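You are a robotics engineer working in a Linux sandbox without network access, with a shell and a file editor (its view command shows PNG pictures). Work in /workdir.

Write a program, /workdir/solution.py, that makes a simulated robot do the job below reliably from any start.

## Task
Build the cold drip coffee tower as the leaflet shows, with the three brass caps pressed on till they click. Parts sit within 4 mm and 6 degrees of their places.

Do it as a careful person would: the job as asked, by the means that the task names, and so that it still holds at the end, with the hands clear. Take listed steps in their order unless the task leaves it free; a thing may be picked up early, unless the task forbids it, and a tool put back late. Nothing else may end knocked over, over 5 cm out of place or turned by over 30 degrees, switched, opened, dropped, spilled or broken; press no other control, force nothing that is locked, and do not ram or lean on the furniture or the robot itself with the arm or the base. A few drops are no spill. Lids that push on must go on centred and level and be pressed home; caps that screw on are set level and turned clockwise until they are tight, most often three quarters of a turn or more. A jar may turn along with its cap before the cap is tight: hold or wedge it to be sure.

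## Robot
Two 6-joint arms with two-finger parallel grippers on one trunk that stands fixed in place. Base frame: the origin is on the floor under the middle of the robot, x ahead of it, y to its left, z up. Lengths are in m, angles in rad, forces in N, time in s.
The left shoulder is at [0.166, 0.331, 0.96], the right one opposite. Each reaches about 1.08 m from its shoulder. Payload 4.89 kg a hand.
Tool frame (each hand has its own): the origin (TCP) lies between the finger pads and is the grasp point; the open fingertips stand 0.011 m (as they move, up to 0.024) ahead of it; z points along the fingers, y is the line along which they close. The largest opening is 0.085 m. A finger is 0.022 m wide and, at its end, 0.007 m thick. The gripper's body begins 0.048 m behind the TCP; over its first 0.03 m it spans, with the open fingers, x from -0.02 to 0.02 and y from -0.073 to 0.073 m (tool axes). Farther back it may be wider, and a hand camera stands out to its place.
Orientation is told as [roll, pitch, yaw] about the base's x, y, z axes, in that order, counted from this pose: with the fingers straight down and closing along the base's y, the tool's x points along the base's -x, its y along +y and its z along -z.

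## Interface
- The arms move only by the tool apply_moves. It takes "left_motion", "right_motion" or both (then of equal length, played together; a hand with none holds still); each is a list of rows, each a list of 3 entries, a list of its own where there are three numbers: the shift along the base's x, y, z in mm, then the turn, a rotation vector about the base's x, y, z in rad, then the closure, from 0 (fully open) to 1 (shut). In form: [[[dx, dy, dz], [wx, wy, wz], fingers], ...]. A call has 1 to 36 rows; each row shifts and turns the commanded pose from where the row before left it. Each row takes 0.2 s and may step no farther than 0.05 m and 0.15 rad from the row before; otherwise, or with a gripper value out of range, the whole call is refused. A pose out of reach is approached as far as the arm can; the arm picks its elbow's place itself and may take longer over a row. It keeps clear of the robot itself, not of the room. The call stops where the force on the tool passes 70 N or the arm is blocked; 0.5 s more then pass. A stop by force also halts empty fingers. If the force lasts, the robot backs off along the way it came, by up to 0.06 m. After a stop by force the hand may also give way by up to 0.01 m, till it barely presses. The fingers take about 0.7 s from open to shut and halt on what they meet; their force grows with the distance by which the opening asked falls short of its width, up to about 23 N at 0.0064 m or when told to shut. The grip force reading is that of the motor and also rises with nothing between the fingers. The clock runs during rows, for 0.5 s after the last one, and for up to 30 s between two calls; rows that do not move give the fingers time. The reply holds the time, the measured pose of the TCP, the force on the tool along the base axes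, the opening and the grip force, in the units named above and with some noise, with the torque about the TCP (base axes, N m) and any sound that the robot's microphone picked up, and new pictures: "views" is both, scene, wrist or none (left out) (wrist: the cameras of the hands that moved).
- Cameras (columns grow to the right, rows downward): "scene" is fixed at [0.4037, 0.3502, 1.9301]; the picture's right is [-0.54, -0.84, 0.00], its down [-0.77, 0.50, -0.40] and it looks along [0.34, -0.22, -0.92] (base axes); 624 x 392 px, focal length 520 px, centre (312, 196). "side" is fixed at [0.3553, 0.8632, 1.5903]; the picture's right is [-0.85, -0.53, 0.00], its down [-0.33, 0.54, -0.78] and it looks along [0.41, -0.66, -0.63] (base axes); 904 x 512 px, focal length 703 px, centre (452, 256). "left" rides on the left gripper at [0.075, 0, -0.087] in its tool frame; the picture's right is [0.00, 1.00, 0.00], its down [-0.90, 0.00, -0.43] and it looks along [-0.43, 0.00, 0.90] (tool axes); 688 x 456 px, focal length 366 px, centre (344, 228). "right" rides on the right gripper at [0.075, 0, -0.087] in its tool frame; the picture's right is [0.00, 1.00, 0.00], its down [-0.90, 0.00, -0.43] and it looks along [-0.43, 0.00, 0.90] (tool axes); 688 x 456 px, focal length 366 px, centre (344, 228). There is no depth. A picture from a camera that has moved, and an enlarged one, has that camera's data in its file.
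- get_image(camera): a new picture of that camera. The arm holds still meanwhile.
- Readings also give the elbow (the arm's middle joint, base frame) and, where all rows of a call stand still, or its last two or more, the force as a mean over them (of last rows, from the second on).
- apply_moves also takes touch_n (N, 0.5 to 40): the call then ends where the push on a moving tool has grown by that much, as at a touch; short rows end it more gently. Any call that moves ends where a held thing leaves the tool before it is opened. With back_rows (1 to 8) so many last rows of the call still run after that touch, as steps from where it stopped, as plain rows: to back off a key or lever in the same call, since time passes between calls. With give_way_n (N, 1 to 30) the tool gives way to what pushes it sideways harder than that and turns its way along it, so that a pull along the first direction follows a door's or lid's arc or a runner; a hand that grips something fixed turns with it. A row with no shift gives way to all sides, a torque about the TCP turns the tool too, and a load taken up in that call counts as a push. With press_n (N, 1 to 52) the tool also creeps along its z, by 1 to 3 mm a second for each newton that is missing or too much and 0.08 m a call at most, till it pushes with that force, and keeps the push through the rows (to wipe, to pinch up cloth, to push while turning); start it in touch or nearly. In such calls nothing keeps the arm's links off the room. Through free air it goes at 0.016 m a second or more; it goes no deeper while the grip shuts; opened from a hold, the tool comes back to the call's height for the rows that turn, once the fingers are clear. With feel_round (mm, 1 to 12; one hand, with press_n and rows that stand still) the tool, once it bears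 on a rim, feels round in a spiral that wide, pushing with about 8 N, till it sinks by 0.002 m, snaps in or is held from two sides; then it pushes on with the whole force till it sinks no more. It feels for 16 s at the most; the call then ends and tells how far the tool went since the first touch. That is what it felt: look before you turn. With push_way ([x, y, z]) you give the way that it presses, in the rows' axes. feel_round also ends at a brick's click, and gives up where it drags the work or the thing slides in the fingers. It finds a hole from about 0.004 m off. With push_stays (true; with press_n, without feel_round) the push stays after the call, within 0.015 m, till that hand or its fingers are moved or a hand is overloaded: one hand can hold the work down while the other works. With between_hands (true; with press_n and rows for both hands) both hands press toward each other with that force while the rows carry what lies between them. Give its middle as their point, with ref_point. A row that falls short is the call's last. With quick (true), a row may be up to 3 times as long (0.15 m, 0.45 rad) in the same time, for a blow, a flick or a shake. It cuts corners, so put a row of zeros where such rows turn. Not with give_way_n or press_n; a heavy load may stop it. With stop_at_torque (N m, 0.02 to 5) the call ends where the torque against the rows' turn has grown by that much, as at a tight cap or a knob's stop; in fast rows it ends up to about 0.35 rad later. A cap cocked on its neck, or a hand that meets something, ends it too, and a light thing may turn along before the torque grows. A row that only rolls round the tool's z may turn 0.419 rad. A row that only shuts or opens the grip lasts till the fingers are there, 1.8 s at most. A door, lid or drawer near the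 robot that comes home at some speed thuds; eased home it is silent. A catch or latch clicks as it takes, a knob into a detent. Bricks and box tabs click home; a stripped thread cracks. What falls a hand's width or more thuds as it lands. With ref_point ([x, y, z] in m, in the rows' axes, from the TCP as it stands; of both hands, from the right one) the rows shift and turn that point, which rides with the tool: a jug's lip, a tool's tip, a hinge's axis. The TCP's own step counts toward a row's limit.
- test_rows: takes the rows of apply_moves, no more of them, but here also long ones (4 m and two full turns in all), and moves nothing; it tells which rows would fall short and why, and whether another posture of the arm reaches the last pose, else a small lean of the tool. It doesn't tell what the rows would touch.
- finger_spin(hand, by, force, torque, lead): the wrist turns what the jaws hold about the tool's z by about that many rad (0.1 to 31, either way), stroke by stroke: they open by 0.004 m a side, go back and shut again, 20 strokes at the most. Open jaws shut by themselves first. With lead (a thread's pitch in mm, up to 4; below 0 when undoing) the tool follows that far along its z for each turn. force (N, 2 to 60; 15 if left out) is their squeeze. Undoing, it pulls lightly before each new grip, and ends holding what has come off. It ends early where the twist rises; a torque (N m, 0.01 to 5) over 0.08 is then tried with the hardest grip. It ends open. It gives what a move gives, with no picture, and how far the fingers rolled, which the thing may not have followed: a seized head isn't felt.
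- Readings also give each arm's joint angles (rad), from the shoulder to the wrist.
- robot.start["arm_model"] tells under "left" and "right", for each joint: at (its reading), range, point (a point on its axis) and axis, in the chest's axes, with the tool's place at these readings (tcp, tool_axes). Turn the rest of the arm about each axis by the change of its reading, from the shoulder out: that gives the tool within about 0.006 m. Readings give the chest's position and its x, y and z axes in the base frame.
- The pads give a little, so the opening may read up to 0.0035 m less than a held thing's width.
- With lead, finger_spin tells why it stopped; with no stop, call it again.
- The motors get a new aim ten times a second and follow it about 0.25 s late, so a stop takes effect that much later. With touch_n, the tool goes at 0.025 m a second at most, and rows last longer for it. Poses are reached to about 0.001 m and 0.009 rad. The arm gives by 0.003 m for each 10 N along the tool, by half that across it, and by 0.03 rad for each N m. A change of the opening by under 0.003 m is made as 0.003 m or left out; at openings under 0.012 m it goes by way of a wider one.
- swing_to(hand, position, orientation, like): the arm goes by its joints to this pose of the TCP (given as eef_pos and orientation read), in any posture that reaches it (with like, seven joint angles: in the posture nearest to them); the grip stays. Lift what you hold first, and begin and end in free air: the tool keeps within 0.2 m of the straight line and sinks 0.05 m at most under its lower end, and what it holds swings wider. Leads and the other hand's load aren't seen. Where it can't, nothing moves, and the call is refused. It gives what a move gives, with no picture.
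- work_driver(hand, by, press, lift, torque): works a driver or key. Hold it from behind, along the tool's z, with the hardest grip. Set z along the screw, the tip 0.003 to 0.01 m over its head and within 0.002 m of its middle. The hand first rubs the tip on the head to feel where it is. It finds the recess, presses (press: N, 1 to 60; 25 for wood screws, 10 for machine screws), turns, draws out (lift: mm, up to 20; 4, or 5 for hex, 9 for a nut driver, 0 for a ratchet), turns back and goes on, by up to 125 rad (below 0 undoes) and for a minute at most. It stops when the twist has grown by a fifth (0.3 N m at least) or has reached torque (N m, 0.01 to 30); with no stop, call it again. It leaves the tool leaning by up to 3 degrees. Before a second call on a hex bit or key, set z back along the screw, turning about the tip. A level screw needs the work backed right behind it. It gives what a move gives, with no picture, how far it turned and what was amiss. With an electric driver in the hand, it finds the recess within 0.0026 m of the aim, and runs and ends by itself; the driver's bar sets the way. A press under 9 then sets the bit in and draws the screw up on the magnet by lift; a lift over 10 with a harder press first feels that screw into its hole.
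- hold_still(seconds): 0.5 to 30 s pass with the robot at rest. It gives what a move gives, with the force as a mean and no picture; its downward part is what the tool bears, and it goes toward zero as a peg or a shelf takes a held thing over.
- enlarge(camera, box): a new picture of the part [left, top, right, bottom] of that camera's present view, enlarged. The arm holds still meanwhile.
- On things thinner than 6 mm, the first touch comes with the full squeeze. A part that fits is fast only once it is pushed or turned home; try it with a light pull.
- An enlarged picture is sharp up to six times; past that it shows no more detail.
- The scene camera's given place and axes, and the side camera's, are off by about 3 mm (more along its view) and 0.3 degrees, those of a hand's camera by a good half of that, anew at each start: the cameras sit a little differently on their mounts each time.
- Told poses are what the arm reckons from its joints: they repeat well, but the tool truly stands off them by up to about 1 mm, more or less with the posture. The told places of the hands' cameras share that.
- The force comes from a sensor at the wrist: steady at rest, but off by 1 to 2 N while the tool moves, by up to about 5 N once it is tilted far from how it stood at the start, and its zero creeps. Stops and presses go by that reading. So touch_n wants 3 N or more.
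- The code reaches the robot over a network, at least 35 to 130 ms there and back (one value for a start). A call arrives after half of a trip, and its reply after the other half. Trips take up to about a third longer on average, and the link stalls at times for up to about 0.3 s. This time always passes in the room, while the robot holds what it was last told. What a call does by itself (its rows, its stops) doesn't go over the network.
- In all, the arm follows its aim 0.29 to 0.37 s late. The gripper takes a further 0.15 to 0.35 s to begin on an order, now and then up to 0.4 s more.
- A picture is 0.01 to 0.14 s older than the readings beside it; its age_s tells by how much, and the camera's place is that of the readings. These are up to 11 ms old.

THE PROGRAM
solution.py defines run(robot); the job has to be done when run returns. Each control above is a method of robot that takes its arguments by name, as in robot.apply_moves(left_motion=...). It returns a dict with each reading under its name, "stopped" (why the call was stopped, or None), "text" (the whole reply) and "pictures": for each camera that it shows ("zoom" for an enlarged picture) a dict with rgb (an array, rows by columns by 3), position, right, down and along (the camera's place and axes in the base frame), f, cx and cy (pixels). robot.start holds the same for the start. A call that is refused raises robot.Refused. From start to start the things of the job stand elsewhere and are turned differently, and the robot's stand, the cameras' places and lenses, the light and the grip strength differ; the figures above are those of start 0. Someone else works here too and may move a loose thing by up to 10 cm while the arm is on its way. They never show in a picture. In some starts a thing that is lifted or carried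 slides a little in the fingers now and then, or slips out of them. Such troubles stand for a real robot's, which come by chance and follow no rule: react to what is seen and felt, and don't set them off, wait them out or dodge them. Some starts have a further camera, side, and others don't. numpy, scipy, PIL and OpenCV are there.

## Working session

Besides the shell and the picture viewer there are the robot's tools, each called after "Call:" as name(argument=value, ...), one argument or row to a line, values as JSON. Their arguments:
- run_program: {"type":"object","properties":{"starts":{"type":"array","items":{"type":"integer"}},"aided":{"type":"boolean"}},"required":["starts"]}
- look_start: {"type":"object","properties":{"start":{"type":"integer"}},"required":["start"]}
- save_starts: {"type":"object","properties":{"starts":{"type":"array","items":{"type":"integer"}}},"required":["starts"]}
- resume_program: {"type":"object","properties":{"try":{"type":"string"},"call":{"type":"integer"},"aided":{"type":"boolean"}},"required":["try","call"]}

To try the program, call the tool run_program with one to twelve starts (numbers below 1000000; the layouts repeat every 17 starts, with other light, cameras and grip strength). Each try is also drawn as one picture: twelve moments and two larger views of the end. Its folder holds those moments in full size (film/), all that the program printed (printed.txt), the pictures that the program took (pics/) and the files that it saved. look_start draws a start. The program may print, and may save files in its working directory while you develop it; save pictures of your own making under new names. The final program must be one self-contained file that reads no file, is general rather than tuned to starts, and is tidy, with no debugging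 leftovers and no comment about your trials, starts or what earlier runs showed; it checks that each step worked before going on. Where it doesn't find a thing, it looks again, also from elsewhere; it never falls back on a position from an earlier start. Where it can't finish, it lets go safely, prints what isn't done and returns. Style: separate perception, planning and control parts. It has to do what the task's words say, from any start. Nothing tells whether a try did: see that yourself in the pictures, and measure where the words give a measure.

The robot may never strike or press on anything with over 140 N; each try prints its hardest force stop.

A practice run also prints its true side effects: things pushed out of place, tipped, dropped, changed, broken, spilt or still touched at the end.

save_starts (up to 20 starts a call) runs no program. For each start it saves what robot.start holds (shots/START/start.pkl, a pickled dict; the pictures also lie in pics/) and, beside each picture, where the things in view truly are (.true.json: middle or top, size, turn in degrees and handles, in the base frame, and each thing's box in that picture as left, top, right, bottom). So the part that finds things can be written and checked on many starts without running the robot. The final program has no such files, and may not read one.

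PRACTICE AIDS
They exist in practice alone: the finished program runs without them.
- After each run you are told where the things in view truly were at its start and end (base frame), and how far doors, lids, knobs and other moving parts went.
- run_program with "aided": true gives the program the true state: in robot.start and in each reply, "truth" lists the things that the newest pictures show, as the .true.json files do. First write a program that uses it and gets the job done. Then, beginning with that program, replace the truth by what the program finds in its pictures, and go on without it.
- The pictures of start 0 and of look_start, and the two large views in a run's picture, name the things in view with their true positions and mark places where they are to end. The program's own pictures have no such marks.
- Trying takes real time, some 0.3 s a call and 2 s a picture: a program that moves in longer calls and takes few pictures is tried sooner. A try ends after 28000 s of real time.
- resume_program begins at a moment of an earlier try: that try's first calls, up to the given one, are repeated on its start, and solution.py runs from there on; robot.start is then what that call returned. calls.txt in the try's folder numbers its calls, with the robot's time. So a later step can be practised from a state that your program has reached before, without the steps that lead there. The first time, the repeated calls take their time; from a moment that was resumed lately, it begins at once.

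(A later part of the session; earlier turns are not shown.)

```bash
cd /workdir; cat src/a_geometry.py src/b_shapes.py
```

```text
"""Builds the cold drip coffee tower with two arms.

The parts of this file: geometry, the kit's shapes, the world model, perception,
planning, control and the job itself.  Lengths are in metres, tables of shapes
in millimetres, and poses are 4 x 4 matrices in the robot's base frame.
"""
import itertools
from dataclasses import dataclass, field
from functools import cache, cached_property

import cv2
import numpy as np
from scipy import ndimage
from scipy.sparse.csgraph import dijkstra
from scipy.spatial.transform import Rotation

# ============================================================================
# Geometry
# ============================================================================

MM = 0.001
DEG = np.pi / 180
X, Y, Z = np.eye(3)
HANDS = ("left", "right")


def frame(position=(0, 0, 0), rotation=np.eye(3)):
    pose = np.eye(4)
    pose[:3, :3], pose[:3, 3] = rotation, position
    return pose


def turn(vector):
    """The pose that turns about the origin by a rotation vector."""
    return frame(rotation=Rotation.from_rotvec(vector).as_matrix())


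def upright(position, yaw=0.0):
    return frame(position) @ turn(Z * yaw)


def inverse(pose):
    return np.linalg.inv(pose)


def carry(pose, points):
    return np.asarray(points) @ pose[:3, :3].T + pose[:3, 3]


def shifted(pose, shift):
    return frame(shift) @ pose


def twisted(pose, twist, pivot):
    """The pose after a shift twist[:3] and a turn twist[3:] about the pivot."""
    return frame(pivot + twist[:3]) @ turn(twist[3:]) @ frame(-pivot) @ pose


def turn_between(first, second):
    return Rotation.from_matrix(second[:3, :3] @ first[:3, :3].T).as_rotvec()


def blend(first, second, share):
    twist = np.r_[second[:3, 3] - first[:3, 3], turn_between(first, second)]
    return twisted(first, share * twist, first[:3, 3])


def norm(vectors):
    return np.sqrt(np.sum(np.square(vectors), axis=-1))


def unit(vectors):
    return vectors / np.maximum(norm(vectors), 1e-12)[..., None]


def yaw_of(pose):
    return np.arctan2(pose[1, 0], pose[0, 0])


def lean_of(pose):
    return np.arccos(np.clip(pose[2, 2], -1, 1))


def circle(radius, height, count):
    angles = (np.arange(count) + 0.5) * 2 * np.pi / count
    return np.c_[radius * np.cos(angles), radius * np.sin(angles), np.full(count, height)]


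def grid(*axes):
    return np.stack(np.meshgrid(*axes, indexing="ij"), -1).reshape(-1, len(axes))


def steps(reach, step):
    count = int(round(reach / step))
    return np.arange(-count, count + 1) * step


# ============================================================================
# The kit's shapes
# ============================================================================

def ring_edge(radius, height):
    """Points and tangents along a level circle."""
    points = circle(radius, height, int(np.clip(radius / (0.5 * MM), 10, 48)))
    return points, unit(np.cross(Z, points))


def line_edge(start, end):
    """Points and tangents along a straight edge."""
    start, end = np.asarray(start, float), np.asarray(end, float)
    count = int(np.clip(norm(end - start) / (2 * MM), 1, 24))
    shares = (np.arange(count)[:, None] + 0.5) / count
    return start + shares * (end - start), np.tile(unit(end - start), (count, 1))


class Lathe:
    """A solid of revolution, given by its closed (radius, height) profile."""

    CELL, BORDER = 0.25 * MM, 8 * MM

    def __init__(self, colour, profile, at=(0, 0, 0), trust=1.0):
        self.profile = np.array(profile, float) * MM
        self.colour, self.at, self.trust = colour, np.array(at) * MM, trust
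        (_, low), (wide, high) = self.profile.min(0), self.profile.max(0)
        self.corners = self.at + [[-wide, -wide, low], [wide, wide, high]]
        self.hull = self.at + np.vstack([circle(radius, height, 16) for radius, height in self.profile])
        self.origin = np.array([0, low - self.BORDER])
        self.extent = np.array([wide + self.BORDER, high + self.BORDER]) - self.origin
        columns, rows = np.ceil(self.extent / self.CELL).astype(int) + 1
        solid = np.zeros((rows, columns), np.uint8)
        cv2.fillPoly(solid, [np.round((self.profile - self.origin) / self.CELL).astype(np.int32)], 1)
        self.field = self.CELL * (ndimage.distance_transform_edt(1 - solid)
                                  - np.maximum(ndimage.distance_transform_edt(solid) - 1, 0))

    def samples(self, pose):
        """Points inside the posed solid, on a few heights."""
        hull, chance, samples = carry(pose, self.hull), np.random.default_rng(0), []
        low, high = hull.min(0), hull.max(0)
        count = int(np.clip((high - low)[2] / (10 * MM), 1, 5))
        wanted = int(np.clip(norm((high - low)[:2]) / (3 * MM), 8, 32) / count ** 0.5)
        for height in low[2] + (np.arange(count) + 0.5) / count * (high - low)[2]:
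            points = np.c_[chance.uniform(low[:2], high[:2], (1500, 2)), np.full(1500, height)]
            samples.append(points[self.distance(carry(inverse(pose), points)) < 0.3 * MM][:wanted])
        return np.vstack(samples)

    def skin(self):
        """Points spread over the surface."""
        rings = []
        for start, end in zip(self.profile, np.roll(self.profile, -1, 0)):
            for radius, height in np.linspace(start, end, int(norm(end - start) / (14 * MM)) + 1, endpoint=False):
                rings.append(circle(radius, height, int(np.clip(radius / (2.5 * MM), 4, 12))))
        return self.at + np.vstack(rings)

    def distance(self, points):
        points = points - self.at
        plane = np.stack([np.hypot(points[:, 0], points[:, 1]), points[:, 2]], -1) - self.origin
        inside = np.clip(plane, 0, self.extent)
        cell = np.round(inside / self.CELL).astype(int)
        return self.field[cell[:, 1], cell[:, 0]] + norm(plane - inside)

    def edges(self, eye):
        """The creases, and the sides' outlines as seen from the eye."""
        eye = eye - self.at
        away, bearing = max(np.hypot(eye[0], eye[1]), 1e-6), np.arctan2(eye[1], eye[0])
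        runs = unit(np.roll(self.profile, -1, 0) - self.profile)
        for k, ((r0, z0), (r1, z1)) in enumerate(zip(self.profile, np.roll(self.profile, -1, 0))):
            if r0 > 0 and runs[k] @ runs[k - 1] < np.cos(33 * DEG):
                yield ring_edge(r0, z0)
            if runs[k, 1] > 0.05 and r0 + r1 > 0:
                cosine = (r0 + runs[k, 0] / runs[k, 1] * (eye[2] - z0)) / away
                if abs(cosine) < 1:
                    for angle in (bearing - np.arccos(cosine), bearing + np.arccos(cosine)):
                        out = np.array([np.cos(angle), np.sin(angle), 0])
                        yield line_edge(r0 * out + z0 * Z, r1 * out + z1 * Z)


class Block:
    """A box that stands on the point `at`, with upright (x, y, radius) holes."""

    def __init__(self, colour, size, at=(0, 0, 0), holes=(), trust=1.0):
        self.half = np.array(size) * MM / 2
        self.at = np.array(at) * MM + self.half[2] * Z
        self.holes = np.array(holes, float).reshape(-1, 3) * MM
        self.colour, self.trust = colour, trust
        self.corners = self.at + [-self.half, self.half]
        self.hull = grid(*self.corners.T)

    def border(self, outward):
        """Points in the top face's plane, so far outside its edge."""
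        shares = grid(np.linspace(-1, 1, 7), np.linspace(-1, 1, 7), [1])
        return self.at + shares[np.abs(shares[:, :2]).max(1) == 1] * (self.half + [outward, outward, 0])

    def samples(self, pose):
        """Points on the posed top face."""
        points = np.vstack([self.border(-6 * MM), self.border(-20 * MM)])
        return carry(pose, points[self.distance(points) < 0.3 * MM])

    def skin(self):
        """Points spread over the top and the bottom."""
        points = self.at + self.half * grid(np.linspace(-1, 1, 11), np.linspace(-1, 1, 11), [-1, 1])
        return np.vstack([points[self.distance(points) < 0.3 * MM]]
                         + [self.at + circle(radius, -self.half[2], 6) + [x, y, 0] for x, y, radius in self.holes])

    def distance(self, points):
        points = points - self.at
        over = np.abs(points) - self.half
        distance = norm(np.maximum(over, 0)) + np.minimum(over.max(1), 0)
        for x, y, radius in self.holes:
            within = radius - np.hypot(points[:, 0] - x, points[:, 1] - y)
            distance = np.where((within > 0) & (distance > 0), np.hypot(within, distance),
                                np.maximum(distance, within))
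        return distance

    def edges(self, eye):
        square = np.array([[1, 1, 1], [-1, 1, 1], [-1, -1, 1], [1, -1, 1]]) * self.half
        for start, end in zip(square, np.roll(square, 1, 0)):
            yield line_edge(start, end)
            yield line_edge(start * [1, 1, -1], end * [1, 1, -1])
        for x, y, radius in self.holes:
            points, tangents = ring_edge(radius, self.half[2])
            yield points + [x, y, 0], tangents


class Shape:
    """A union of solids in the frame of a thing, whose origin is its foot."""

    def __init__(self, *solids):
        self.solids = solids
        corners = np.vstack([solid.corners for solid in solids])
        self.low, self.high = corners.min(0), corners.max(0)
        self.hull, self.box = np.vstack([solid.hull for solid in solids]), grid(*zip(self.low, self.high))
        self.middle, self.radius = (self.low + self.high) / 2, norm(self.high - self.low) / 2

    @cached_property
    def skin(self):
        return np.vstack([solid.skin() for solid in self.solids])

    def distance(self, points, within, opaque=False):
        """Signed distances of the points, cut off at `within`."""
        distance = np.full(len(points), float(within))
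        for solid in self.solids:
            if not (opaque and solid.colour == "glass"):
                near = np.all((points > solid.corners[0] - within) & (points < solid.corners[1] + within), 1)
                distance[near] = np.minimum(distance[near], solid.distance(points[near]))
        return distance

    def outline(self, eye):
        """Points, tangents and weights of the edges that a camera at the eye may see."""
        edges = [(points + solid.at, tangents, np.full(len(points), solid.trust))
                 for solid in self.solids if solid.trust for points, tangents in solid.edges(eye)]
        return [np.concatenate(column) for column in zip(*edges)]


def pin(length, chamfer, at):
    return Lathe("brass", [(0, 0), (5, 0), (5, length - chamfer), (5 - chamfer, length), (0, length)], at)


def post(colour, length):
    body = [(0, 17), (6, 17), (6, 0), (11.5, 0), (11.5, 20), (10.3, 23), (11.5, 26), (11.5, length - 26),
            (10.3, length - 23), (11.5, length - 20), (11.5, length), (0, length)]
    return Shape(Lathe(colour, body), pin(27, 2, (0, 0, length)))


def band(colour, inner, outer, low, high, at=(0, 0, 0)):
    return Lathe(colour, [(inner, low), (outer, low), (outer, high), (inner, high)], at)


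def glass(profile):
    return Lathe("glass", profile, trust=0.35)


PINS = [(-70, -66), (70, -66), (0, 73)]
RACK_SLOTS = {"globe": (0, 115, 32), "chamber": (0, 15, 21), "funnel": (0, -70, 48), "needle": (0, -135, 6)}
POST_SLOTS = [(x, y, 10) for x in (-60, 0, 60) for y in (-30, 30)]
STAND_HEIGHT = 25

SHAPES = {
    "base": Shape(Block("walnut", (196, 196, 20), trust=0.25), band("brass", 38, 42, 20, 24),
                  *[pin(15, 1.5, (x, y, 20)) for x, y in PINS]),
    "plate": Shape(Block("walnut", (180, 180, 12), holes=[(0, 0, 28.7)] + [(x, y, 6) for x, y in PINS])),
    "long post": post("walnut", 135),
    "short post": post("beech", 105),
    "carafe": Shape(glass([(0, 0), (34, 0), (36, 2), (36, 36), (26.3, 64), (26.3, 82), (23.7, 82),
                           (23.7, 64), (33.4, 36), (33.4, 3), (0, 3)]), band("black", 26, 27, 66, 77)),
    "funnel": Shape(Lathe("steel", [(3, 0), (5, 0), (6, 8), (22.5, 20), (22.5, 26), (28, 26), (28, 40), (24, 40),
                                    (24, 28), (20, 27), (20, 21), (3, 9)])),
    "chamber": Shape(glass([(2.5, 0), (4.5, 0), (6, 9), (27.5, 21), (27.5, 80), (25, 80), (25, 22), (2.5, 10)]),
                     band("brass", 27.5, 34, 45, 50)),
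    "sieve": Shape(Lathe("black", [(0, 0), (22, 0), (23.6, 5), (23.6, 50), (28, 50), (28, 62), (22, 62), (22, 4),
                                   (0, 4)])),
    "spreader": Shape(Lathe("white", [(0, 0), (18.5, 0), (20.3, 2), (20.3, 7), (27, 7), (27, 10), (7, 10), (8, 23),
                                      (6, 25), (0, 25)])),
    "cap": Shape(Lathe("brass", [(0, 17), (6.2, 17), (6.2, 0), (11, 0), (11, 3), (10.2, 4.2), (11, 6), (11, 18),
                                 (8.8, 23.5), (3.5, 27.5), (0, 28)])),
    "globe": Shape(glass([(3, 0), (5, 0), (6, 9), (27, 21), (27, 40), (42.5, 57), (46, 75), (41, 93), (26.8, 109),
                          (26.8, 122), (24.5, 122), (24.5, 108), (39, 92), (44, 75), (40.5, 58), (25, 41),
                          (25, 22), (3, 10)]), band("brass", 27, 34, 34, 39)),
    "stopper": Shape(Lathe("beech", [(4, 0), (21.5, 0), (23.6, 2.5), (23.6, 7), (29, 7), (29, 18), (28, 19),
                                     (5.8, 19), (4, 16)])),
    "needle": Shape(Lathe("brass", [(0, 0), (1.5, 0), (3, 5), (3, 100), (10, 100), (10, 114), (8, 116), (0, 116)])),
    "glass rack": Shape(Block("white", (90, 330, 10), (0, 0, 56),
                              holes=[(0, 115, 28.5), (0, 15, 28.5), (0, -70, 20), (0, -135, 4)]),
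                        Block(None, (90, 10, 56), (0, -160, 0), trust=0.3),
                        Block(None, (90, 10, 56), (0, 160, 0), trust=0.3),
                        band(None, 4, 10, 66, 106, (0, -135, 0))),
    "post rack": Shape(Block("white", (170, 110, 10)), *[Lathe(None, [(0, 0), (5, 0), (5, 15), (0, 15)], slot, 0)
                                                         for slot in POST_SLOTS]),
    "stand": Shape(*[Block("white", (210, 12, STAND_HEIGHT), (0, y, 0)) for y in (-45, 45)]),
    "leaflet": Shape(Block("white", (297, 420, 4))),
}


# For the things that aren't round: the turn about the upright after which they look much the same.
YAW_PERIODS = {"base": np.pi / 2, "plate": np.pi / 2, "glass rack": np.pi, "post rack": np.pi, "stand": np.pi,
               "leaflet": 2 * np.pi}
REST_LEANS = {"upright": 0, "lying": 90 * DEG, "upside down": 180 * DEG, "propped": -62 * DEG}


def yaw_period(kind, rest="upright"):
    return YAW_PERIODS.get(kind, np.pi if rest == "lying" else 0.0)


@cache
def rest_pose(kind, rest):
    """The pose of a thing that rests in the named way on a level, with its middle over the origin."""
    pose, shape = turn(Y * REST_LEANS[rest]), SHAPES[kind]
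    hull = carry(pose, shape.hull)
    lift = shape.high[0] if rest == "lying" else -hull[:, 2].min()
    return shifted(pose, lift * Z - carry(pose, shape.middle) * [1, 1, 0])


@dataclass(eq=False)
class Thing:
    kind: str
    pose: np.ndarray
    placed: bool = False

    @property
    def shape(self):
        return SHAPES[self.kind]

    @property
    def position(self):
        return self.pose[:3, 3]

    @property
    def middle(self):
        return carry(self.pose, self.shape.middle)

    def moved(self, motion):
        return Thing(self.kind, motion @ self.pose)


def distance_to(things, points, within, opaque=False):
    """The signed distance of each point from the nearest thing, cut off at `within`."""
    distance, (x, y, z) = np.full(len(points), float(within)), points.T.copy()
    for thing in things:
        box = carry(thing.pose, thing.shape.box)
        low, high = box.min(0) - within, box.max(0) + within
        near = np.flatnonzero((z < high[2]) & (y > low[1]) & (y < high[1]) & (x > low[0]) & (x < high[0]))
        if len(near):
            local = (points[near] - thing.position) @ thing.pose[:3, :3]
            distance[near] = np.minimum(distance[near], thing.shape.distance(local, within, opaque))
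    return distance



TABLE_HEIGHT, TABLE_EDGE = 0.74, 0.6
# What is to be found, in the order in which one thing's pixels are best told from the next one's.
KIT = {"base": 1, "plate": 2, "leaflet": 1, "glass rack": 1, "short post": 3, "long post": 3, "globe": 1,
       "funnel": 1, "needle": 1, "sieve": 1, "chamber": 1, "carafe": 1, "stopper": 1, "spreader": 1, "cap": 3}
FIXTURES = ("leaflet", "glass rack", "post rack", "stand")


class World:
    """The things on the table, as far as they are known."""

    def __init__(self):
        self.things = []

    def all(self, kind, placed=None):
        return [thing for thing in self.things if thing.kind == kind and placed in (None, thing.placed)]

    def without(self, *things):
        return [thing for thing in self.things if thing not in things]

    def missing(self):
        return {kind: count - len(self.all(kind)) for kind, count in KIT.items() if len(self.all(kind)) < count}

    def free_slots(self, kind):
        """The empty places in racks and on stands that are made for this kind of thing."""
        if kind == "plate":
            slots = [stand.pose @ frame(Z * STAND_HEIGHT * MM) for stand in self.all("stand")]
        elif kind.endswith("post"):
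            slots = [rack.pose @ frame(np.array(slot) * MM) for rack in self.all("post rack") for slot in POST_SLOTS]
        elif kind in RACK_SLOTS:
            slots = [rack.pose @ frame(np.array(RACK_SLOTS[kind]) * MM) for rack in self.all("glass rack")]
        else:
            slots = []
        taken = [thing.position for thing in self.things if thing.kind not in FIXTURES]
        return [slot for slot in slots if all(norm(position - slot[:3, 3]) > 20 * MM for position in taken)]

    def add(self, thing):
        """Adds a thing, and the stand or rack that it shows the place of."""
        self.things.append(thing)
        on_stand = abs(thing.position[2] - TABLE_HEIGHT - STAND_HEIGHT * MM) < 5 * MM
        if thing.kind == "plate" and on_stand and len(self.all("stand")) < KIT["plate"]:
            self.things.append(Thing("stand", upright(np.r_[thing.position[:2], TABLE_HEIGHT], yaw_of(thing.pose) + np.pi / 2)))
        posts = self.all("long post") + self.all("short post")
        if len(posts) == len(POST_SLOTS) and not self.all("post rack"):
            places = np.array([post.position[:2] for post in posts])
            lengthwise = np.linalg.svd(places - places.mean(0))[2][0]
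            self.things.append(Thing("post rack", upright(np.r_[places.mean(0), TABLE_HEIGHT], np.arctan2(*lengthwise[::-1]))))




@dataclass(frozen=True)
class Step:
    """A step of the leaflet: a kind of part, what bears it, its foot's place on that (mm) and how deep it goes in."""
    name: str
    kind: str
    bearers: tuple
    seat: tuple
    depth: float

    def target(self, built):
        """The part's pose in the tower, from the parts built in so far."""
        feet = np.array([carry(built[name].pose, np.array(self.seat) * MM) for name in self.bearers])
        if len(feet) == 1:
            return upright(feet[0])
        holes = np.array(PINS) * MM @ [1, 1j]
        yaw = np.angle(np.vdot(holes - holes.mean(), feet[:, :2] @ [1, 1j]))
        return upright(feet.mean(0), yaw) @ frame((-holes.mean().real, -holes.mean().imag, 0))


def leaflet_steps(base):
    """The leaflet's steps in their order; of three like parts the farthest goes first."""
    corners = sorted(range(3), key=lambda k: -carry(base.pose, np.r_[PINS[k], 0] * MM)[0])
    return [Step("carafe", "carafe", ("base",), (0, 0, 20), 4),
            Step("funnel", "funnel", ("carafe",), (0, 0, 56), 26),
            *[Step(f"long post {k}", "long post", ("base",), (*PINS[k], 20), 15) for k in corners],
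            Step("lower plate", "plate", tuple(f"long post {k}" for k in range(3)), (0, 0, 135), 27),
            Step("chamber", "chamber", ("lower plate",), (0, 0, -33), 45),
            Step("sieve", "sieve", ("chamber",), (0, 0, 30), 50),
            Step("spreader", "spreader", ("sieve",), (0, 0, 55), 7),
            *[Step(f"short post {k}", "short post", (f"long post {k}",), (0, 0, 147), 15) for k in corners],
            Step("upper plate", "plate", tuple(f"short post {k}" for k in range(3)), (0, 0, 105), 27),
            *[Step(f"cap {k}", "cap", (f"short post {k}",), (0, 0, 117), 15) for k in corners],
            Step("globe", "globe", ("upper plate",), (0, 0, -22), 34),
            Step("stopper", "stopper", ("globe",), (0, 0, 115), 7),
            Step("needle", "needle", ("stopper",), (0, 0, -81), 100)]
```

```bash
cd /workdir; cat src/c_robot_model.py src/d_perception.py
```

```text
# ============================================================================
# The robot's shape and kinematics
# ============================================================================

FULL_OPENING = 0.0852
FINGERS_DOWN = np.diag([-1.0, 1.0, -1.0])
CAMERA_PITCH = 25.49 * DEG
# The hand camera in the tool frame; its axes are the picture's right, its down and the view.
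CAMERA_MOUNT = frame((0.075, 0, -0.087), np.array([
    [0, -np.cos(CAMERA_PITCH), -np.sin(CAMERA_PITCH)], [1, 0, 0],
    [0, -np.sin(CAMERA_PITCH), np.cos(CAMERA_PITCH)]]))


def fingertip(opening):
    """How far the fingertips stand ahead of the TCP."""
    return np.sqrt(0.05715 ** 2 - (opening / 2 - 0.0055) ** 2) - 0.0325


@cache
def hand_balls(opening):
    """Balls (x, y, z, radius) that fill the hand, in the tool frame; the pads' come first."""
    half, tip = opening / 2 / MM, fingertip(opening) / MM
    pads = [(x, half + 3.7, tip - back, 3.7) for x in (-7.3, -2.4, 2.4, 7.3) for back in (3.7, 9, 15, 22, 29, 35)]
    pads += [(x, half + y, tip - 0.5, 0.5) for x in (-10.5, 10.5) for y in (0.5, 6.5)]
    links = [(x, half + 9, tip - back, 5) for x in (-3.5, 3.5) for back in (10, 18, 26, 34)]
    elbow = np.array([np.interp(half, (0, 12, 28, 43), (56, 59, 63, 64)),
                      np.interp(half, (0, 12, 28, 43), (-64, -69, -78, -87))])
    knuckle, heel = np.array([half + 25, tip - 49]), np.array([half + 8, tip - 44])
    for x in (-8, 8):
        links += [(x, *(knuckle + share * (elbow - knuckle)), 7.5) for share in np.linspace(0, 1, 5)]
        links += [(x, *(heel + knuckle) / 2, 7.5)]
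        links += [(1.5 * x, *(heel + share * ([13, -78] - heel)), 7.5) for share in np.linspace(0, 0.75, 4)]
    body = [(x, y, -59, 11) for x in (-9, 9) for y in (-13, 0, 13)]
    body += [(0, y, -80, 21) for y in (-24, 0, 24)] + [(0, y, -82, 13) for y in (-48, 48)]
    body += [(x, y, -112, 15) for x, y, _ in circle(25, 0, 8)]
    body += [(0, 0, z, 42) for z in (-140, -170, -200, -230, -255, -274)]
    body += [(x, y, z, 10) for x in (-36, -46) for y in (-7, 7) for z in (-90, -102, -114)]
    body += [(79, 0, -100, 23), (58, 0, -112, 11), (45, 0, -119, 11)]
    mirrored = [[(x, side * y, z, r) for side in (1, -1) for x, y, z, r in balls] for balls in (pads, links)]
    return np.array(mirrored[0] + mirrored[1] + body) * MM


PAD_BALLS = 56


def placed_balls(poses, balls):
    """The balls at each of the poses: an array of poses by balls by (x, y, z, radius)."""
    centres = balls[..., :3] @ poses[:, :3, :3].transpose(0, 2, 1) + poses[:, None, :3, 3]
    return np.concatenate([centres, np.broadcast_to(balls[..., 3:], centres.shape[:2] + (1,))], -1)


@dataclass(frozen=True)
class Arm:
    """One arm in one posture of its wrist.  The left arm is the mirror image of the right one."""
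    hand: str
    flipped: bool = False

    SHOULDER = np.array([0.06, -0.42, 0.96])
    UPPER_ARM, FOREARM, ASIDE, WRIST, HAND = 0.425, 0.392, 0.134, 0.1, 0.242
    LIMITS = np.array([(-2.9, 2.9), (-1.6, 1.9), (0.2, 2.75), (-1.1, 4.7), (-2.85, 2.85), (-2.98, 2.98)]).T

    @property
    def mirror(self):
        return np.diag([1, 1 if self.hand == "right" else -1, 1, 1.0])

    @staticmethod
    def plane(swing):
        """The level directions along and across the arm."""
        along = np.stack([np.cos(swing), np.sin(swing), 0 * swing], -1)
        return along, np.cross(Z, along)

    def joints(self, poses):
        """The six joint angles for each tool pose; NaN where it is out of reach."""
        poses, sign = self.mirror @ poses @ self.mirror, -1 if self.flipped else 1
        side, pointing = poses[:, :3, 0], poses[:, :3, 2]
        wrist = poses[:, :3, 3] - self.HAND * pointing - self.SHOULDER
        with np.errstate(invalid="ignore"):
            swing = np.arctan2(wrist[:, 1], wrist[:, 0]) - np.arcsin(self.ASIDE / norm(wrist[:, :2]))
            along, across = self.plane(swing)
            slope = np.arctan2(np.sum(pointing * along, 1), pointing[:, 2]) % (2 * np.pi) - sign * np.pi / 2
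            link = np.sin(slope)[:, None] * along + np.cos(slope)[:, None] * Z
            out, up = np.sum((wrist - self.WRIST * link) * along, 1), (wrist - self.WRIST * link)[:, 2]
            bend = (out ** 2 + up ** 2 - self.UPPER_ARM ** 2 - self.FOREARM ** 2) / (2 * self.UPPER_ARM * self.FOREARM)
            elbow = np.arccos(bend)
            lift = np.arctan2(out, up) - np.arctan2(self.FOREARM * np.sin(elbow), self.UPPER_ARM + self.FOREARM * bend)
            roll = np.arctan2(np.sum(side * np.cross(link, pointing), 1), -np.sum(side * link, 1))
            joints = np.c_[swing, lift, elbow, lift + elbow + np.pi / 2 - slope,
                           sign * np.arccos(np.sum(pointing * across, 1)), roll]
        allowed = np.all((joints > self.LIMITS[0]) & (joints < self.LIMITS[1]), 1) & (np.abs(joints[:, 4]) > 0.3)
        return np.where(allowed[:, None], joints, np.nan)

    def chain(self, joints):
        """The directions of the upper arm, the forearm, the wrist's link and across the arm."""
        along, across = self.plane(joints[:, 0])
        lift, elbow, pitch = joints[:, 1:4].T
        slopes = lift, lift + elbow, lift + elbow + np.pi / 2 - pitch
        return *(np.sin(slope)[:, None] * along + np.cos(slope)[:, None] * Z for slope in slopes), across

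    def poses(self, joints):
        upper, fore, link, across = self.chain(joints)
        yaw, roll = joints[:, 4:5], joints[:, 5:6]
        pointing = np.cos(yaw) * across + np.sin(yaw) * np.cross(across, link)
        side = np.sin(roll) * np.cross(link, pointing) - np.cos(roll) * link
        poses = np.tile(np.eye(4), (len(joints), 1, 1))
        poses[:, :3] = np.stack([side, np.cross(pointing, side), pointing,
                                 self.SHOULDER + self.UPPER_ARM * upper + self.FOREARM * fore + self.ASIDE * across
                                 + self.WRIST * link + self.HAND * pointing], -1)
        return self.mirror @ poses @ self.mirror

    def balls(self, joints):
        """Balls that fill the arm's links, for each set of joint angles; the wrist's come last."""
        shares = [(s, 0, 0, 0.138, 0.062) for s in np.linspace(0.2, 1, 6)] + [(1, 0, 0, 0.06, 0.062)]
        shares += [(1, s, 0, 0.007, 0.06 if s < 0.1 else 0.044) for s in np.linspace(0, 1, 10)]
        shares += [(1, 1, 0, aside, 0.044) for aside in (-0.015, 0.05, 0.09)]
        shares += [(1, 1, s, self.ASIDE, 0.044) for s in (-0.15, 0.25, 0.65, 1)]
        shares = np.array(shares) * [self.UPPER_ARM, self.FOREARM, self.WRIST, 1, 1]
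        centres = self.SHOULDER + np.einsum("bk,knj->nbj", shares[:, :4], self.chain(joints))
        radii = np.broadcast_to(shares[:, 4:], centres.shape[:2] + (1,))
        return np.concatenate([centres @ self.mirror[:3, :3], radii], -1)


# ============================================================================
# Perception
# ============================================================================

# The limits of each colour in (brightness, red over green, green over blue), against the table's grey.
COLOURS = {
    "grey": [(-0.7, 0.25), (-0.06, 0.06), (-0.06, 0.06)],
    "white": [(0.17, 2), (-0.03, 0.09), (-0.05, 0.09)],
    "black": [(-4, -0.55), (-0.12, 0.08), (-0.15, 0.08)],
    "steel": [(-1.6, -0.1), (-0.1, 0.07), (-0.15, 0.07)],
    "glass": [(-0.8, 0.6), (-0.25, -0.045), (-0.1, 0.1)],
    "walnut": [(-1.7, 0.1), (0.16, 0.5), (0.0, 0.29)],
    "beech": [(-0.9, 0.5), (0.1, 0.25), (0.2, 0.44)],
    "brass": [(-1.6, 1), (0.02, 0.45), (0.4, 2)],
}
COLOUR_BLUR = (0.1, 0.03, 0.05)


def in_sight(eye, points, things):
    """Which points have nothing opaque between them and the eye."""
    marks, rays = np.r_[1:8, 8:60:2.5, 60:300:5] * MM, eye - points
    probes = points[:, None] + unit(rays)[:, None] * np.minimum(marks, norm(rays)[:, None])[..., None]
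    inside = distance_to(things, probes.reshape(-1, 3), 1 * MM, opaque=True) < -0.3 * MM
    return ~inside.reshape(-1, len(marks)).any(1)


class View:
    """A picture and the camera that took it."""

    def __init__(self, picture, camera, blockers=np.zeros((0, 4)), grey=None):
        self.picture, self.rgb = picture, np.asarray(picture["rgb"])
        self.focal, self.centre = picture["f"], np.array([picture["cx"], picture["cy"]])
        self.size = np.array(self.rgb.shape[1::-1])
        self.camera, self.eye, self.blockers, self.grey = camera, camera[:3, 3], blockers, grey
        self.gradients, self.shares = {}, {}

    def taken_from(self, camera, blockers):
        """The same picture, with the camera and the robot thought to be elsewhere."""
        return View(self.picture, camera, blockers, self.grey)

    def tints(self):
        red, green, blue = cv2.split(np.log(cv2.GaussianBlur(self.rgb.astype(np.float32), (0, 0), 0.7) + 8))
        return np.dstack([(red + green + blue) / 3, red - green, green - blue])

    def share(self, colour):
        """For each pixel, how well it fits the colour, from 0 to 1."""
        if colour not in self.shares:
            tints, (low, high) = self.tints() - np.float32(self.grey), np.float32(COLOURS[colour]).T
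            depth = np.minimum(tints - low, high - tints) / np.float32(COLOUR_BLUR)
            self.shares[colour] = np.clip(0.5 + depth.min(2), 0, 1).astype(np.float16)
        return self.shares[colour]

    def at(self, image, points):
        columns, rows = self.project(points)[0].astype(int).T
        return image[rows, columns].astype(float)

    def uncovered(self, things):
        """A mask of the pixels that show neither the robot nor one of the things."""
        mask = np.ones(self.rgb.shape[:2], np.uint8)
        for pixel, depth, radius in zip(*self.project(self.blockers[:, :3]), self.blockers[:, 3]):
            if depth > radius + 15 * MM:
                cv2.circle(mask, tuple(map(int, pixel)), int(self.focal * (1.15 * radius + 1.5 * MM) / depth), 0, -1)
        for thing in things:
            for solid in thing.shape.solids:
                pixels, depth = self.project(carry(thing.pose, solid.hull))
                if depth.min() > 20 * MM:
                    hull = cv2.convexHull(pixels.astype(np.int32))
                    cv2.fillConvexPoly(mask, hull, 0)
                    cv2.polylines(mask, [hull], True, 0, 4)
        return mask

    def project(self, points):
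        """Pixels (from the picture's corner) and depths of points."""
        local = (points - self.eye) @ self.camera[:3, :3]
        depth = np.maximum(local[..., 2], 1e-3)
        return self.centre + self.focal * local[..., :2] / depth[..., None], depth

    def pixel_size(self, point):
        return self.project(point)[1] / self.focal

    def frames(self, pixels, border=3):
        return np.all((pixels > border) & (pixels < self.size - border), -1)

    def pixel_motion(self, points, motions):
        """How the pixels of points move with their motions (points by motions by 3)."""
        pixels, depth = self.project(points)
        local = motions @ self.camera[:3, :3]
        sideways = local[..., :2] - ((pixels - self.centre) / self.focal)[:, None] * local[..., 2:]
        return sideways * (self.focal / depth)[:, None, None]

    def behind_robot(self, points):
        rays, centres = points - self.eye, self.blockers[:, :3] - self.eye
        along = unit(rays) @ centres.T
        hit = np.sum(centres ** 2, 1) - along ** 2 < (self.blockers[:, 3] + 1.5 * MM) ** 2
        return np.any(hit & (along > 0) & (along < norm(rays)[:, None]), 1)

    def sees(self, points, things):
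        """Which points lie in the picture with nothing opaque before them."""
        seen = self.frames(self.project(points)[0]) & ~self.behind_robot(points)
        seen[seen] = in_sight(self.eye, points[seen], things)
        return seen

    def contrast(self, pixels, normals, detail):
        """Squared contrast across and along edges through the pixels, at a scale of `detail` pixels."""
        shrink = 2 ** max(int(np.log2(max(detail, 1))), 0)
        if shrink not in self.gradients:
            image = cv2.resize(self.rgb.astype(np.float32), None, fx=1 / shrink, fy=1 / shrink,
                               interpolation=cv2.INTER_AREA)
            image = np.log(cv2.GaussianBlur(image, (0, 0), 0.8) + 30)
            grey = image.mean(2, keepdims=True)
            image = np.concatenate([grey, 1.2 * cv2.GaussianBlur(image - grey, (0, 0), 0.6)], 2)
            dx, dy = (cv2.Scharr(image, -1, *order, scale=1 / 32) for order in ((1, 0), (0, 1)))
            self.gradients[shrink] = np.dstack([(dx * dx).sum(2), (dx * dy).sum(2), (dy * dy).sum(2)])
        where = (pixels / shrink - 0.5).astype(np.float32)
        xx, xy, yy = np.moveaxis(cv2.remap(self.gradients[shrink], where, None, cv2.INTER_LINEAR), -1, 0)
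        nx, ny = normals[:, :1], normals[:, 1:]
        across = xx * nx * nx + 2 * xy * nx * ny + yy * ny * ny
        return across, xx + yy - across


FAINT_EDGE = 0.022


@dataclass
class Freedom:
    """How a pose may be wrong: twists of one standard deviation about a pivot."""
    twists: np.ndarray
    pivot: np.ndarray

    @classmethod
    def about(cls, pose, shifts, turns=(0, 0, 0)):
        """Shifts (mm) along and turns (degrees) about the axes of a pose."""
        axes, none = pose[:3, :3].T, np.zeros((3, 3))
        twists = np.block([[axes * np.c_[shifts] * MM, none], [none, axes * np.c_[turns] * DEG]])
        return cls(twists[norm(twists) > 0], pose[:3, 3].copy())

    @classmethod
    def level(cls, pivot, across, up, swing=0.0, lean=0.0):
        """Shifts across and up (mm), a swing about the upright and a lean (degrees)."""
        sizes = np.r_[across * MM, across * MM, up * MM, lean * DEG, lean * DEG, swing * DEG]
        twists = np.diag(sizes)[[0, 1, 5, 2, 3, 4]]
        return cls(twists[norm(twists) > 0], np.array(pivot))

    def motions(self, points):
        return self.twists[:, :3] + np.cross(self.twists[:, 3:], (points - self.pivot)[:, None])

    def apply(self, pose, amounts):
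        return twisted(pose, amounts @ self.twists, self.pivot)


@dataclass
class Fit:
    """A motion that brings some things onto their picture, and the share of their edges that bear it out."""
    motion: np.ndarray
    support: float = 0.0
    seen: float = 0.0


class EdgeFitter:
    """Finds the common motion that lays some things' edges on the edges in some views."""

    def __init__(self, parts, views, others=()):
        self.parts, self.views, self.others = parts, views, list(others)

    def edges(self, motion):
        """For each view, the edge points that it sees after the motion, with tangents and weights."""
        moved, result = [part.moved(motion) for part in self.parts], []
        for view in self.views:
            outlines = []
            for part, there in zip(self.parts, moved):
                points, tangents, weights = part.shape.outline(carry(inverse(there.pose), view.eye))
                outlines.append((carry(part.pose, points), tangents @ part.pose[:3, :3].T, weights))
            points, tangents, weights = (np.concatenate(column) for column in zip(*outlines))
            seen = view.sees(carry(motion, points), self.others + moved)
            if seen.sum() >= 8:
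                result.append((view, points[seen], tangents[seen], weights[seen]))
        return result

    @staticmethod
    def in_picture(view, motion, points, tangents):
        points = carry(motion, points)
        along = unit(view.pixel_motion(points, (tangents @ motion[:3, :3].T)[:, None])[:, 0])
        return points, *view.project(points), along[:, ::-1] * [1, -1]

    def search(self, start, freedom, amounts, detail):
        """The row of amounts at which the edges lie best."""
        scores, total = np.zeros(len(amounts)), 1e-9
        for view, points, tangents, weights in self.edges(start):
            points, pixels, depth, normals = self.in_picture(view, start, points, tangents)
            moved = pixels[:, None] + amounts @ view.pixel_motion(points, freedom.motions(points))
            across, along = view.contrast(moved, normals, detail * view.focal / np.median(depth))
            scores += weights @ (np.maximum(across - 3 * along, 0) / (across + along + (2 * FAINT_EDGE) ** 2))
            total += weights.sum()
        return amounts[np.argmax(scores / total - 0.004 * np.sum(amounts ** 2, 1))]

    def measure(self, view, motion, points, tangents, reach):
        """The offsets (m) from model edges to the picture's nearest edges, and how clear those are."""
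        points, pixels, depth, normals = self.in_picture(view, motion, points, tangents)
        scale = view.focal / np.median(depth)
        detail = max(reach * scale / 4, 1.0)
        spread = max(reach * scale, 2.0)
        offsets = np.linspace(-1.5, 1.5, 19) * spread
        across, along = view.contrast(pixels[:, None] + normals[:, None] * offsets[:, None], normals, detail)
        strength = np.sqrt(np.maximum(across, 0))
        clear = np.maximum(across - 2 * along, 0) / (across + along + FAINT_EDGE ** 2)
        peak = (strength[:, 1:-1] >= strength[:, :-2]) & (strength[:, 1:-1] > strength[:, 2:])
        merit = peak * (clear * strength ** 0.25)[:, 1:-1] * np.exp(-(offsets[1:-1] / spread) ** 2)
        rows, best = np.arange(len(points)), merit.argmax(1) + 1
        before, top, after = (strength[rows, best + k] for k in (-1, 0, 1))
        fine = np.clip(0.5 * (after - before) / np.maximum(2 * top - before - after, 1e-9), -1, 1)
        offset = (offsets[best] + fine * (offsets[1] - offsets[0])) * depth / view.focal
        return points, normals * (depth / view.focal)[:, None], offset, clear[rows, best] * peak.any(1), spread / scale

    def refine(self, start, freedom, amounts, reaches):
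        fit = Fit(freedom.apply(start, amounts))
        for reach in reaches:
            edges = self.edges(fit.motion)
            for _ in range(3):
                matrix, pull, found, total = np.eye(len(amounts)), -amounts, 0.0, 0.0
                for view, points, tangents, weights in edges:
                    points, normals, offset, clear, spread = self.measure(view, fit.motion, points, tangents, reach)
                    slopes = np.einsum("nkj,nj->nk", view.pixel_motion(points, freedom.motions(points)), normals)
                    near = 1 / (1 + (2.5 * offset / spread) ** 2)
                    noise = np.hypot(0.15 * MM, spread / 4) ** 2 * max(len(points) / 12, 1)
                    weighted = slopes.T * (weights * clear * near / noise)
                    matrix, pull = matrix + weighted @ slopes, pull + weighted @ offset
                    found += weights @ (np.minimum(clear / 0.4, 1) * (np.abs(offset) < 0.6 * spread))
                    total += weights.sum()
                amounts = amounts + np.linalg.solve(matrix, pull)
                fit = Fit(freedom.apply(start, amounts), found / max(total, 1), total)
        return fit

    def fit(self, freedom, searched=2, step=1.0 * MM, start=np.eye(4)):
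        """Searches along the first few twists in steps of this size, then refines all of them."""
        lever = np.r_[1, 1, 1, [0.7 * max(part.shape.radius for part in self.parts)] * 3]
        ranges = [steps(2.5, min(step / size, 2.5)) if k < searched else [0.0]
                  for k, size in enumerate(norm(freedom.twists * lever))]
        amounts = self.search(start, freedom, grid(*ranges), step)
        return self.refine(start, freedom, amounts, [1.5 * step, 0.9 * MM, 0.5 * MM])


class PadEdges:
    """The straight edges of the open finger pads, as the hand's camera sees them."""

    LINES = [((11.5, 43.7, -25), (11.5, 43.7, 5)), ((11.5, 48.8, -25), (11.5, 48.8, 5)),
             ((-10.5, 42.6, -20), (-10.5, 42.6, 5)), ((-5.5, 42.6, 11), (6.5, 42.6, 11)),
             ((11.5, 44, 7.2), (11.5, 48.4, 7.2)), ((11.5, 44, -26.4), (11.5, 48.4, -26.4))]
    at, colour, trust = np.zeros(3), "glass", 1.0
    hull = corners = np.array([[-11, -50, -27], [11, 50, 11]]) * MM

    def edges(self, eye):
        for (start, end), side in itertools.product(self.LINES, (1, -1)):
            start, end = (np.array(point) * [1, side, 1] * MM for point in (start, end))
            for share in (0, 1 / 3, 2 / 3):
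                yield line_edge(start + share * (end - start), start + (share + 1 / 3) * (end - start))


SHAPES["pads"] = Shape(PadEdges())


def calibrate_mount(views):
    """Where a hand's camera truly sits in the tool frame, from its views of the open fingers."""
    views = [View(view.picture, CAMERA_MOUNT) for view in views]
    freedom = Freedom.about(CAMERA_MOUNT, (2, 2, 2.5), (0.15, 0.15, 0.15))
    fit = EdgeFitter([Thing("pads", np.eye(4))], views).fit(freedom, searched=3, step=0.6 * MM)
    return inverse(fit.motion) @ CAMERA_MOUNT if fit.support > 0.4 else CAMERA_MOUNT
```

```bash
cd /workdir; cat src/e_finding.py
```

```text
def table_grey(views, height):
    """The tint of the bare table in the views of one camera."""
    places, samples = grid(np.arange(0.62, 1.1, 0.015), np.arange(-0.45, 0.55, 0.015), [height]), []
    for view in views:
        samples.append(view.at(view.tints(), places[view.sees(places, [])]))
    samples = np.vstack(samples)
    warmth = samples[:, 1] + samples[:, 2]
    grey = np.median(samples[warmth < np.median(warmth)], 0)
    for _ in range(3):
        grey = np.median(samples[norm((samples - grey) / [0.4, 0.06, 0.06]) < 1], 0)
    return grey


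@cache
def colour_samples(kind, rest="upright"):
    """For each colour of a thing at rest on a level at the origin, points that have this colour."""
    samples = {}
    for solid in SHAPES[kind].solids:
        if solid.colour:
            samples.setdefault(solid.colour, []).append(solid.samples(rest_pose(kind, rest)))
    return {colour: np.vstack(points) for colour, points in samples.items()}


def body_points(thing):
    """For each colour of a thing, points in the room that have this colour."""
    pose = thing.pose @ inverse(rest_pose(thing.kind, "upright"))
    return {colour: carry(pose, points) for colour, points in colour_samples(thing.kind).items()}


def colour_match(thing, views, others):
    """How well the views show a thing's colours where it is thought to be, and how much they see of it."""
    matches, seen = [], []
    for colour, points in body_points(thing).items():
        shares = np.concatenate([view.at(view.share(colour), points[view.sees(points, others)]) for view in views])
        matches.append((shares.sum() + 0.5) / (len(shares) + 1))
        seen.append(len(shares) / len(points))
    return np.prod(matches) ** (1 / len(matches)), min(seen)


class Evidence:
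    """What some views show over the table, level by level, apart from the things already known."""

    CORNER, CELL, CELLS, RIM = np.array([0.59, -0.69]), 3 * MM, (190, 460), 100

    def __init__(self, views, known):
        self.views, self.masks, self.levels = views, [view.uncovered(known) for view in views], {}

    def level(self, colour, height):
        """Maps of how many views show the colour at this height, and of how many see there at all."""
        key = colour, round(height / MM)
        if key not in self.levels:
            size, total = np.add(self.CELLS, 2 * self.RIM), 0
            corner = np.r_[self.CORNER - self.RIM * self.CELL, height]
            for view, mask in zip(self.views, self.masks):
                lens = np.array([[view.focal, 0, view.centre[0] - 0.5], [0, view.focal, view.centre[1] - 0.5], Z])
                warp = lens @ view.camera[:3, :3].T @ np.c_[Y * self.CELL, X * self.CELL, corner - view.eye]
                image = np.dstack([view.share(colour) * mask, mask]).astype(np.float32)
                ahead = np.add.outer(warp[2, 1] * np.arange(size[0]), warp[2, 0] * np.arange(size[1])) > -warp[2, 2]
                total = total + ahead[..., None] * cv2.warpPerspective(
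                    image, warp, tuple(size[::-1]), flags=cv2.INTER_LINEAR | cv2.WARP_INVERSE_MAP)
            self.levels[key] = total
        return self.levels[key]

    def share(self, colour, points, stride=1, prior=0.0):
        """The colour's share among the points, with their origin at each cell in turn."""
        total = 0
        for x, y, z in points:
            row, column = self.RIM + round(x / self.CELL), self.RIM + round(y / self.CELL)
            total = total + self.level(colour, z)[row:row + self.CELLS[0]:stride, column:column + self.CELLS[1]:stride]
        doubt = 0.3 * len(points)
        return (total[..., 0] + prior * doubt) / (total[..., 1] + doubt)

    def apart(self, kind, pose, floor, stride):
        """How clearly a thing so posed would stand out: a board from its plane, others from the floor."""
        solid = SHAPES[kind].solids[0]
        if isinstance(solid, Block):
            return 1 - self.share(solid.colour, carry(pose, solid.border(9 * MM)), stride, prior=0.5)
        hull, ways = carry(pose, SHAPES[kind].hull), circle(1, 0, 16)
        around = hull[np.argmax(ways @ hull.T, 1)] + 12 * MM * ways
        around[:, 2] = hull[:, 2].min()
        return self.share(floor, around, stride, prior=0.5)

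    def candidates(self, kind, rest, height, floor="grey", count=4, square=False):
        """The likeliest poses of a thing that rests in this way on a level."""
        samples, radius = colour_samples(kind, rest), SHAPES[kind].radius
        stride, period = (2 if radius > 0.1 else 1), (0.0 if square else yaw_period(kind, rest))
        yaws = np.linspace(0, period, int(period * radius / (4 * MM * stride)) + 1, endpoint=False)
        scores = []
        for yaw in yaws:
            pose = upright(Z * height, yaw)
            inside = np.prod([self.share(colour, carry(pose, points), stride) for colour, points in samples.items()], 0)
            apart = self.apart(kind, pose @ rest_pose(kind, rest), floor, stride)
            scores.append(inside ** (1 / len(samples)) * (0.15 + 0.85 * apart))
        best, which = np.max(scores, 0), np.argmax(scores, 0)
        peaks = np.argwhere((best == ndimage.maximum_filter(best, 7)) & (best > max(0.5 * best.max(), 0.12)))
        peaks = sorted(map(tuple, peaks), key=lambda peak: -best[peak])[:count]
        return [upright(np.r_[self.CORNER + np.multiply(peak, stride * self.CELL), height], yaws[which[peak]])
                @ rest_pose(kind, rest) for peak in peaks]


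def closest_views(thing, views, others, count):
    """The views that show the thing largest and most whole."""
    points = np.vstack(list(body_points(thing).values()))
    merits = [view.sees(points, others).mean() / view.pixel_size(thing.middle) for view in views]
    return [views[k] for k in np.argsort(merits)[::-1][:count] if merits[k] > 0.6 * max(merits)]


@dataclass
class Sighting:
    thing: Thing
    support: float
    colour: float

    @property
    def merit(self):
        return self.support * np.sqrt(self.colour)


def confirm(thing, views, others, slack=1.0):
    """Fits a thing near a guessed pose, also in the other turns that look much alike, and rates the result."""
    close = closest_views(thing, views, others, 3)
    standing = abs(thing.pose[2, 2]) > 0.95
    period = YAW_PERIODS.get(thing.kind, 0.0 if standing else np.pi / 4)
    swing = min(3 * MM / thing.shape.radius / DEG, 10) if period else 0
    freedom, fits = Freedom.level(thing.middle, 3.5 * slack, slack - 1, swing), []
    for yaw in np.arange(0, 2 * np.pi - 0.01, period or 2 * np.pi):
        start = twisted(np.eye(4), np.r_[0, 0, 0, Z * yaw], thing.middle)
        fits.append(EdgeFitter([thing], close, others).fit(freedom, 3 if period else 2, 1.5 * slack * MM, start))
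    fit = max(fits, key=lambda each: each.support)
    thing = thing.moved(fit.motion)
    return Sighting(thing, fit.support, colour_match(thing, close or views, others)[0])


def overlaps(thing, others):
    points = np.vstack(list(body_points(thing).values()))
    twins = any(other.kind == thing.kind and norm(other.middle - thing.middle) < 18 * MM for other in others)
    return twins or np.mean(distance_to(others, points, 1 * MM) < -1 * MM) > 0.15


class Finder:
    """Looks through the views taken so far for the things that the world lacks."""

    SURE = {"cap": 0.35, "globe": 0.2, "glass rack": 0.36, "chamber": 0.38, "leaflet": 0.27}
    USUAL_REST = {"plate": ("upright", STAND_HEIGHT * MM, "grey"), "long post": ("upright", 10 * MM, "white"),
                  "short post": ("upright", 10 * MM, "white"), "cap": ("lying", 0, "grey"),
                  "leaflet": ("propped", 0, "grey")}

    def __init__(self, world, close_views, far_views):
        self.world, self.close_views, self.views = world, close_views, close_views + far_views

    def guesses(self, kind, count):
        """Batches of poses to try for a kind of thing, the more usual ones first."""
        if kind in RACK_SLOTS:
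            yield self.world.free_slots(kind)
        evidence = Evidence(self.views, self.world.things)
        rest, height, floor = self.USUAL_REST.get(kind, ("upright", 0, "grey"))
        if kind in FIXTURES:
            yield evidence.candidates(kind, rest, TABLE_HEIGHT, floor, count + 2, square=True)
        yield evidence.candidates(kind, rest, TABLE_HEIGHT + height, floor, 2 * count + 1)

    def find(self, kind):
        """Adds the sure sightings of a kind to the world, and returns the doubtful ones, best first."""
        doubtful, sure = [], self.SURE.get(kind, 0.42)
        for batch in self.guesses(kind, self.world.missing()[kind]):
            slack = 2.5 if kind == "leaflet" else 1.0
            sightings = [confirm(Thing(kind, pose), self.close_views, self.world.things, slack) for pose in batch]
            for sighting in sorted(sightings, key=lambda each: -each.merit):
                if sighting.merit > 0.62 * sure and not overlaps(sighting.thing, self.world.things):
                    if sighting.merit < sure:
                        doubtful.append(sighting)
                        continue
                    self.world.add(sighting.thing)
                    if kind not in self.world.missing():
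                        return []
        return sorted(doubtful, key=lambda each: -each.merit)


def fit_in_hand(load, tool, view, others):
    """Fits a held thing, which may have slid or turned between the pads."""
    def freedom(slide, swing):
        twists = Freedom.about(tool, (slide, 0.4, slide), (0.4, swing, 0.4)).twists
        return Freedom(twists[[0, 2, 4, 1, 3, 5]], carry(tool, Z * 10 * MM))

    fitter = EdgeFitter([load], [view], others)
    near = fitter.fit(freedom(1.2, 1.2), 3, 0.8 * MM)
    far = fitter.fit(freedom(5, 6), 3, 1.6 * MM)
    if far.support < near.support + 0.06:
        return near
    return fitter.refine(far.motion, freedom(1.2, 1.2), np.zeros(6), [1.2 * MM, 0.9 * MM, 0.5 * MM])
```

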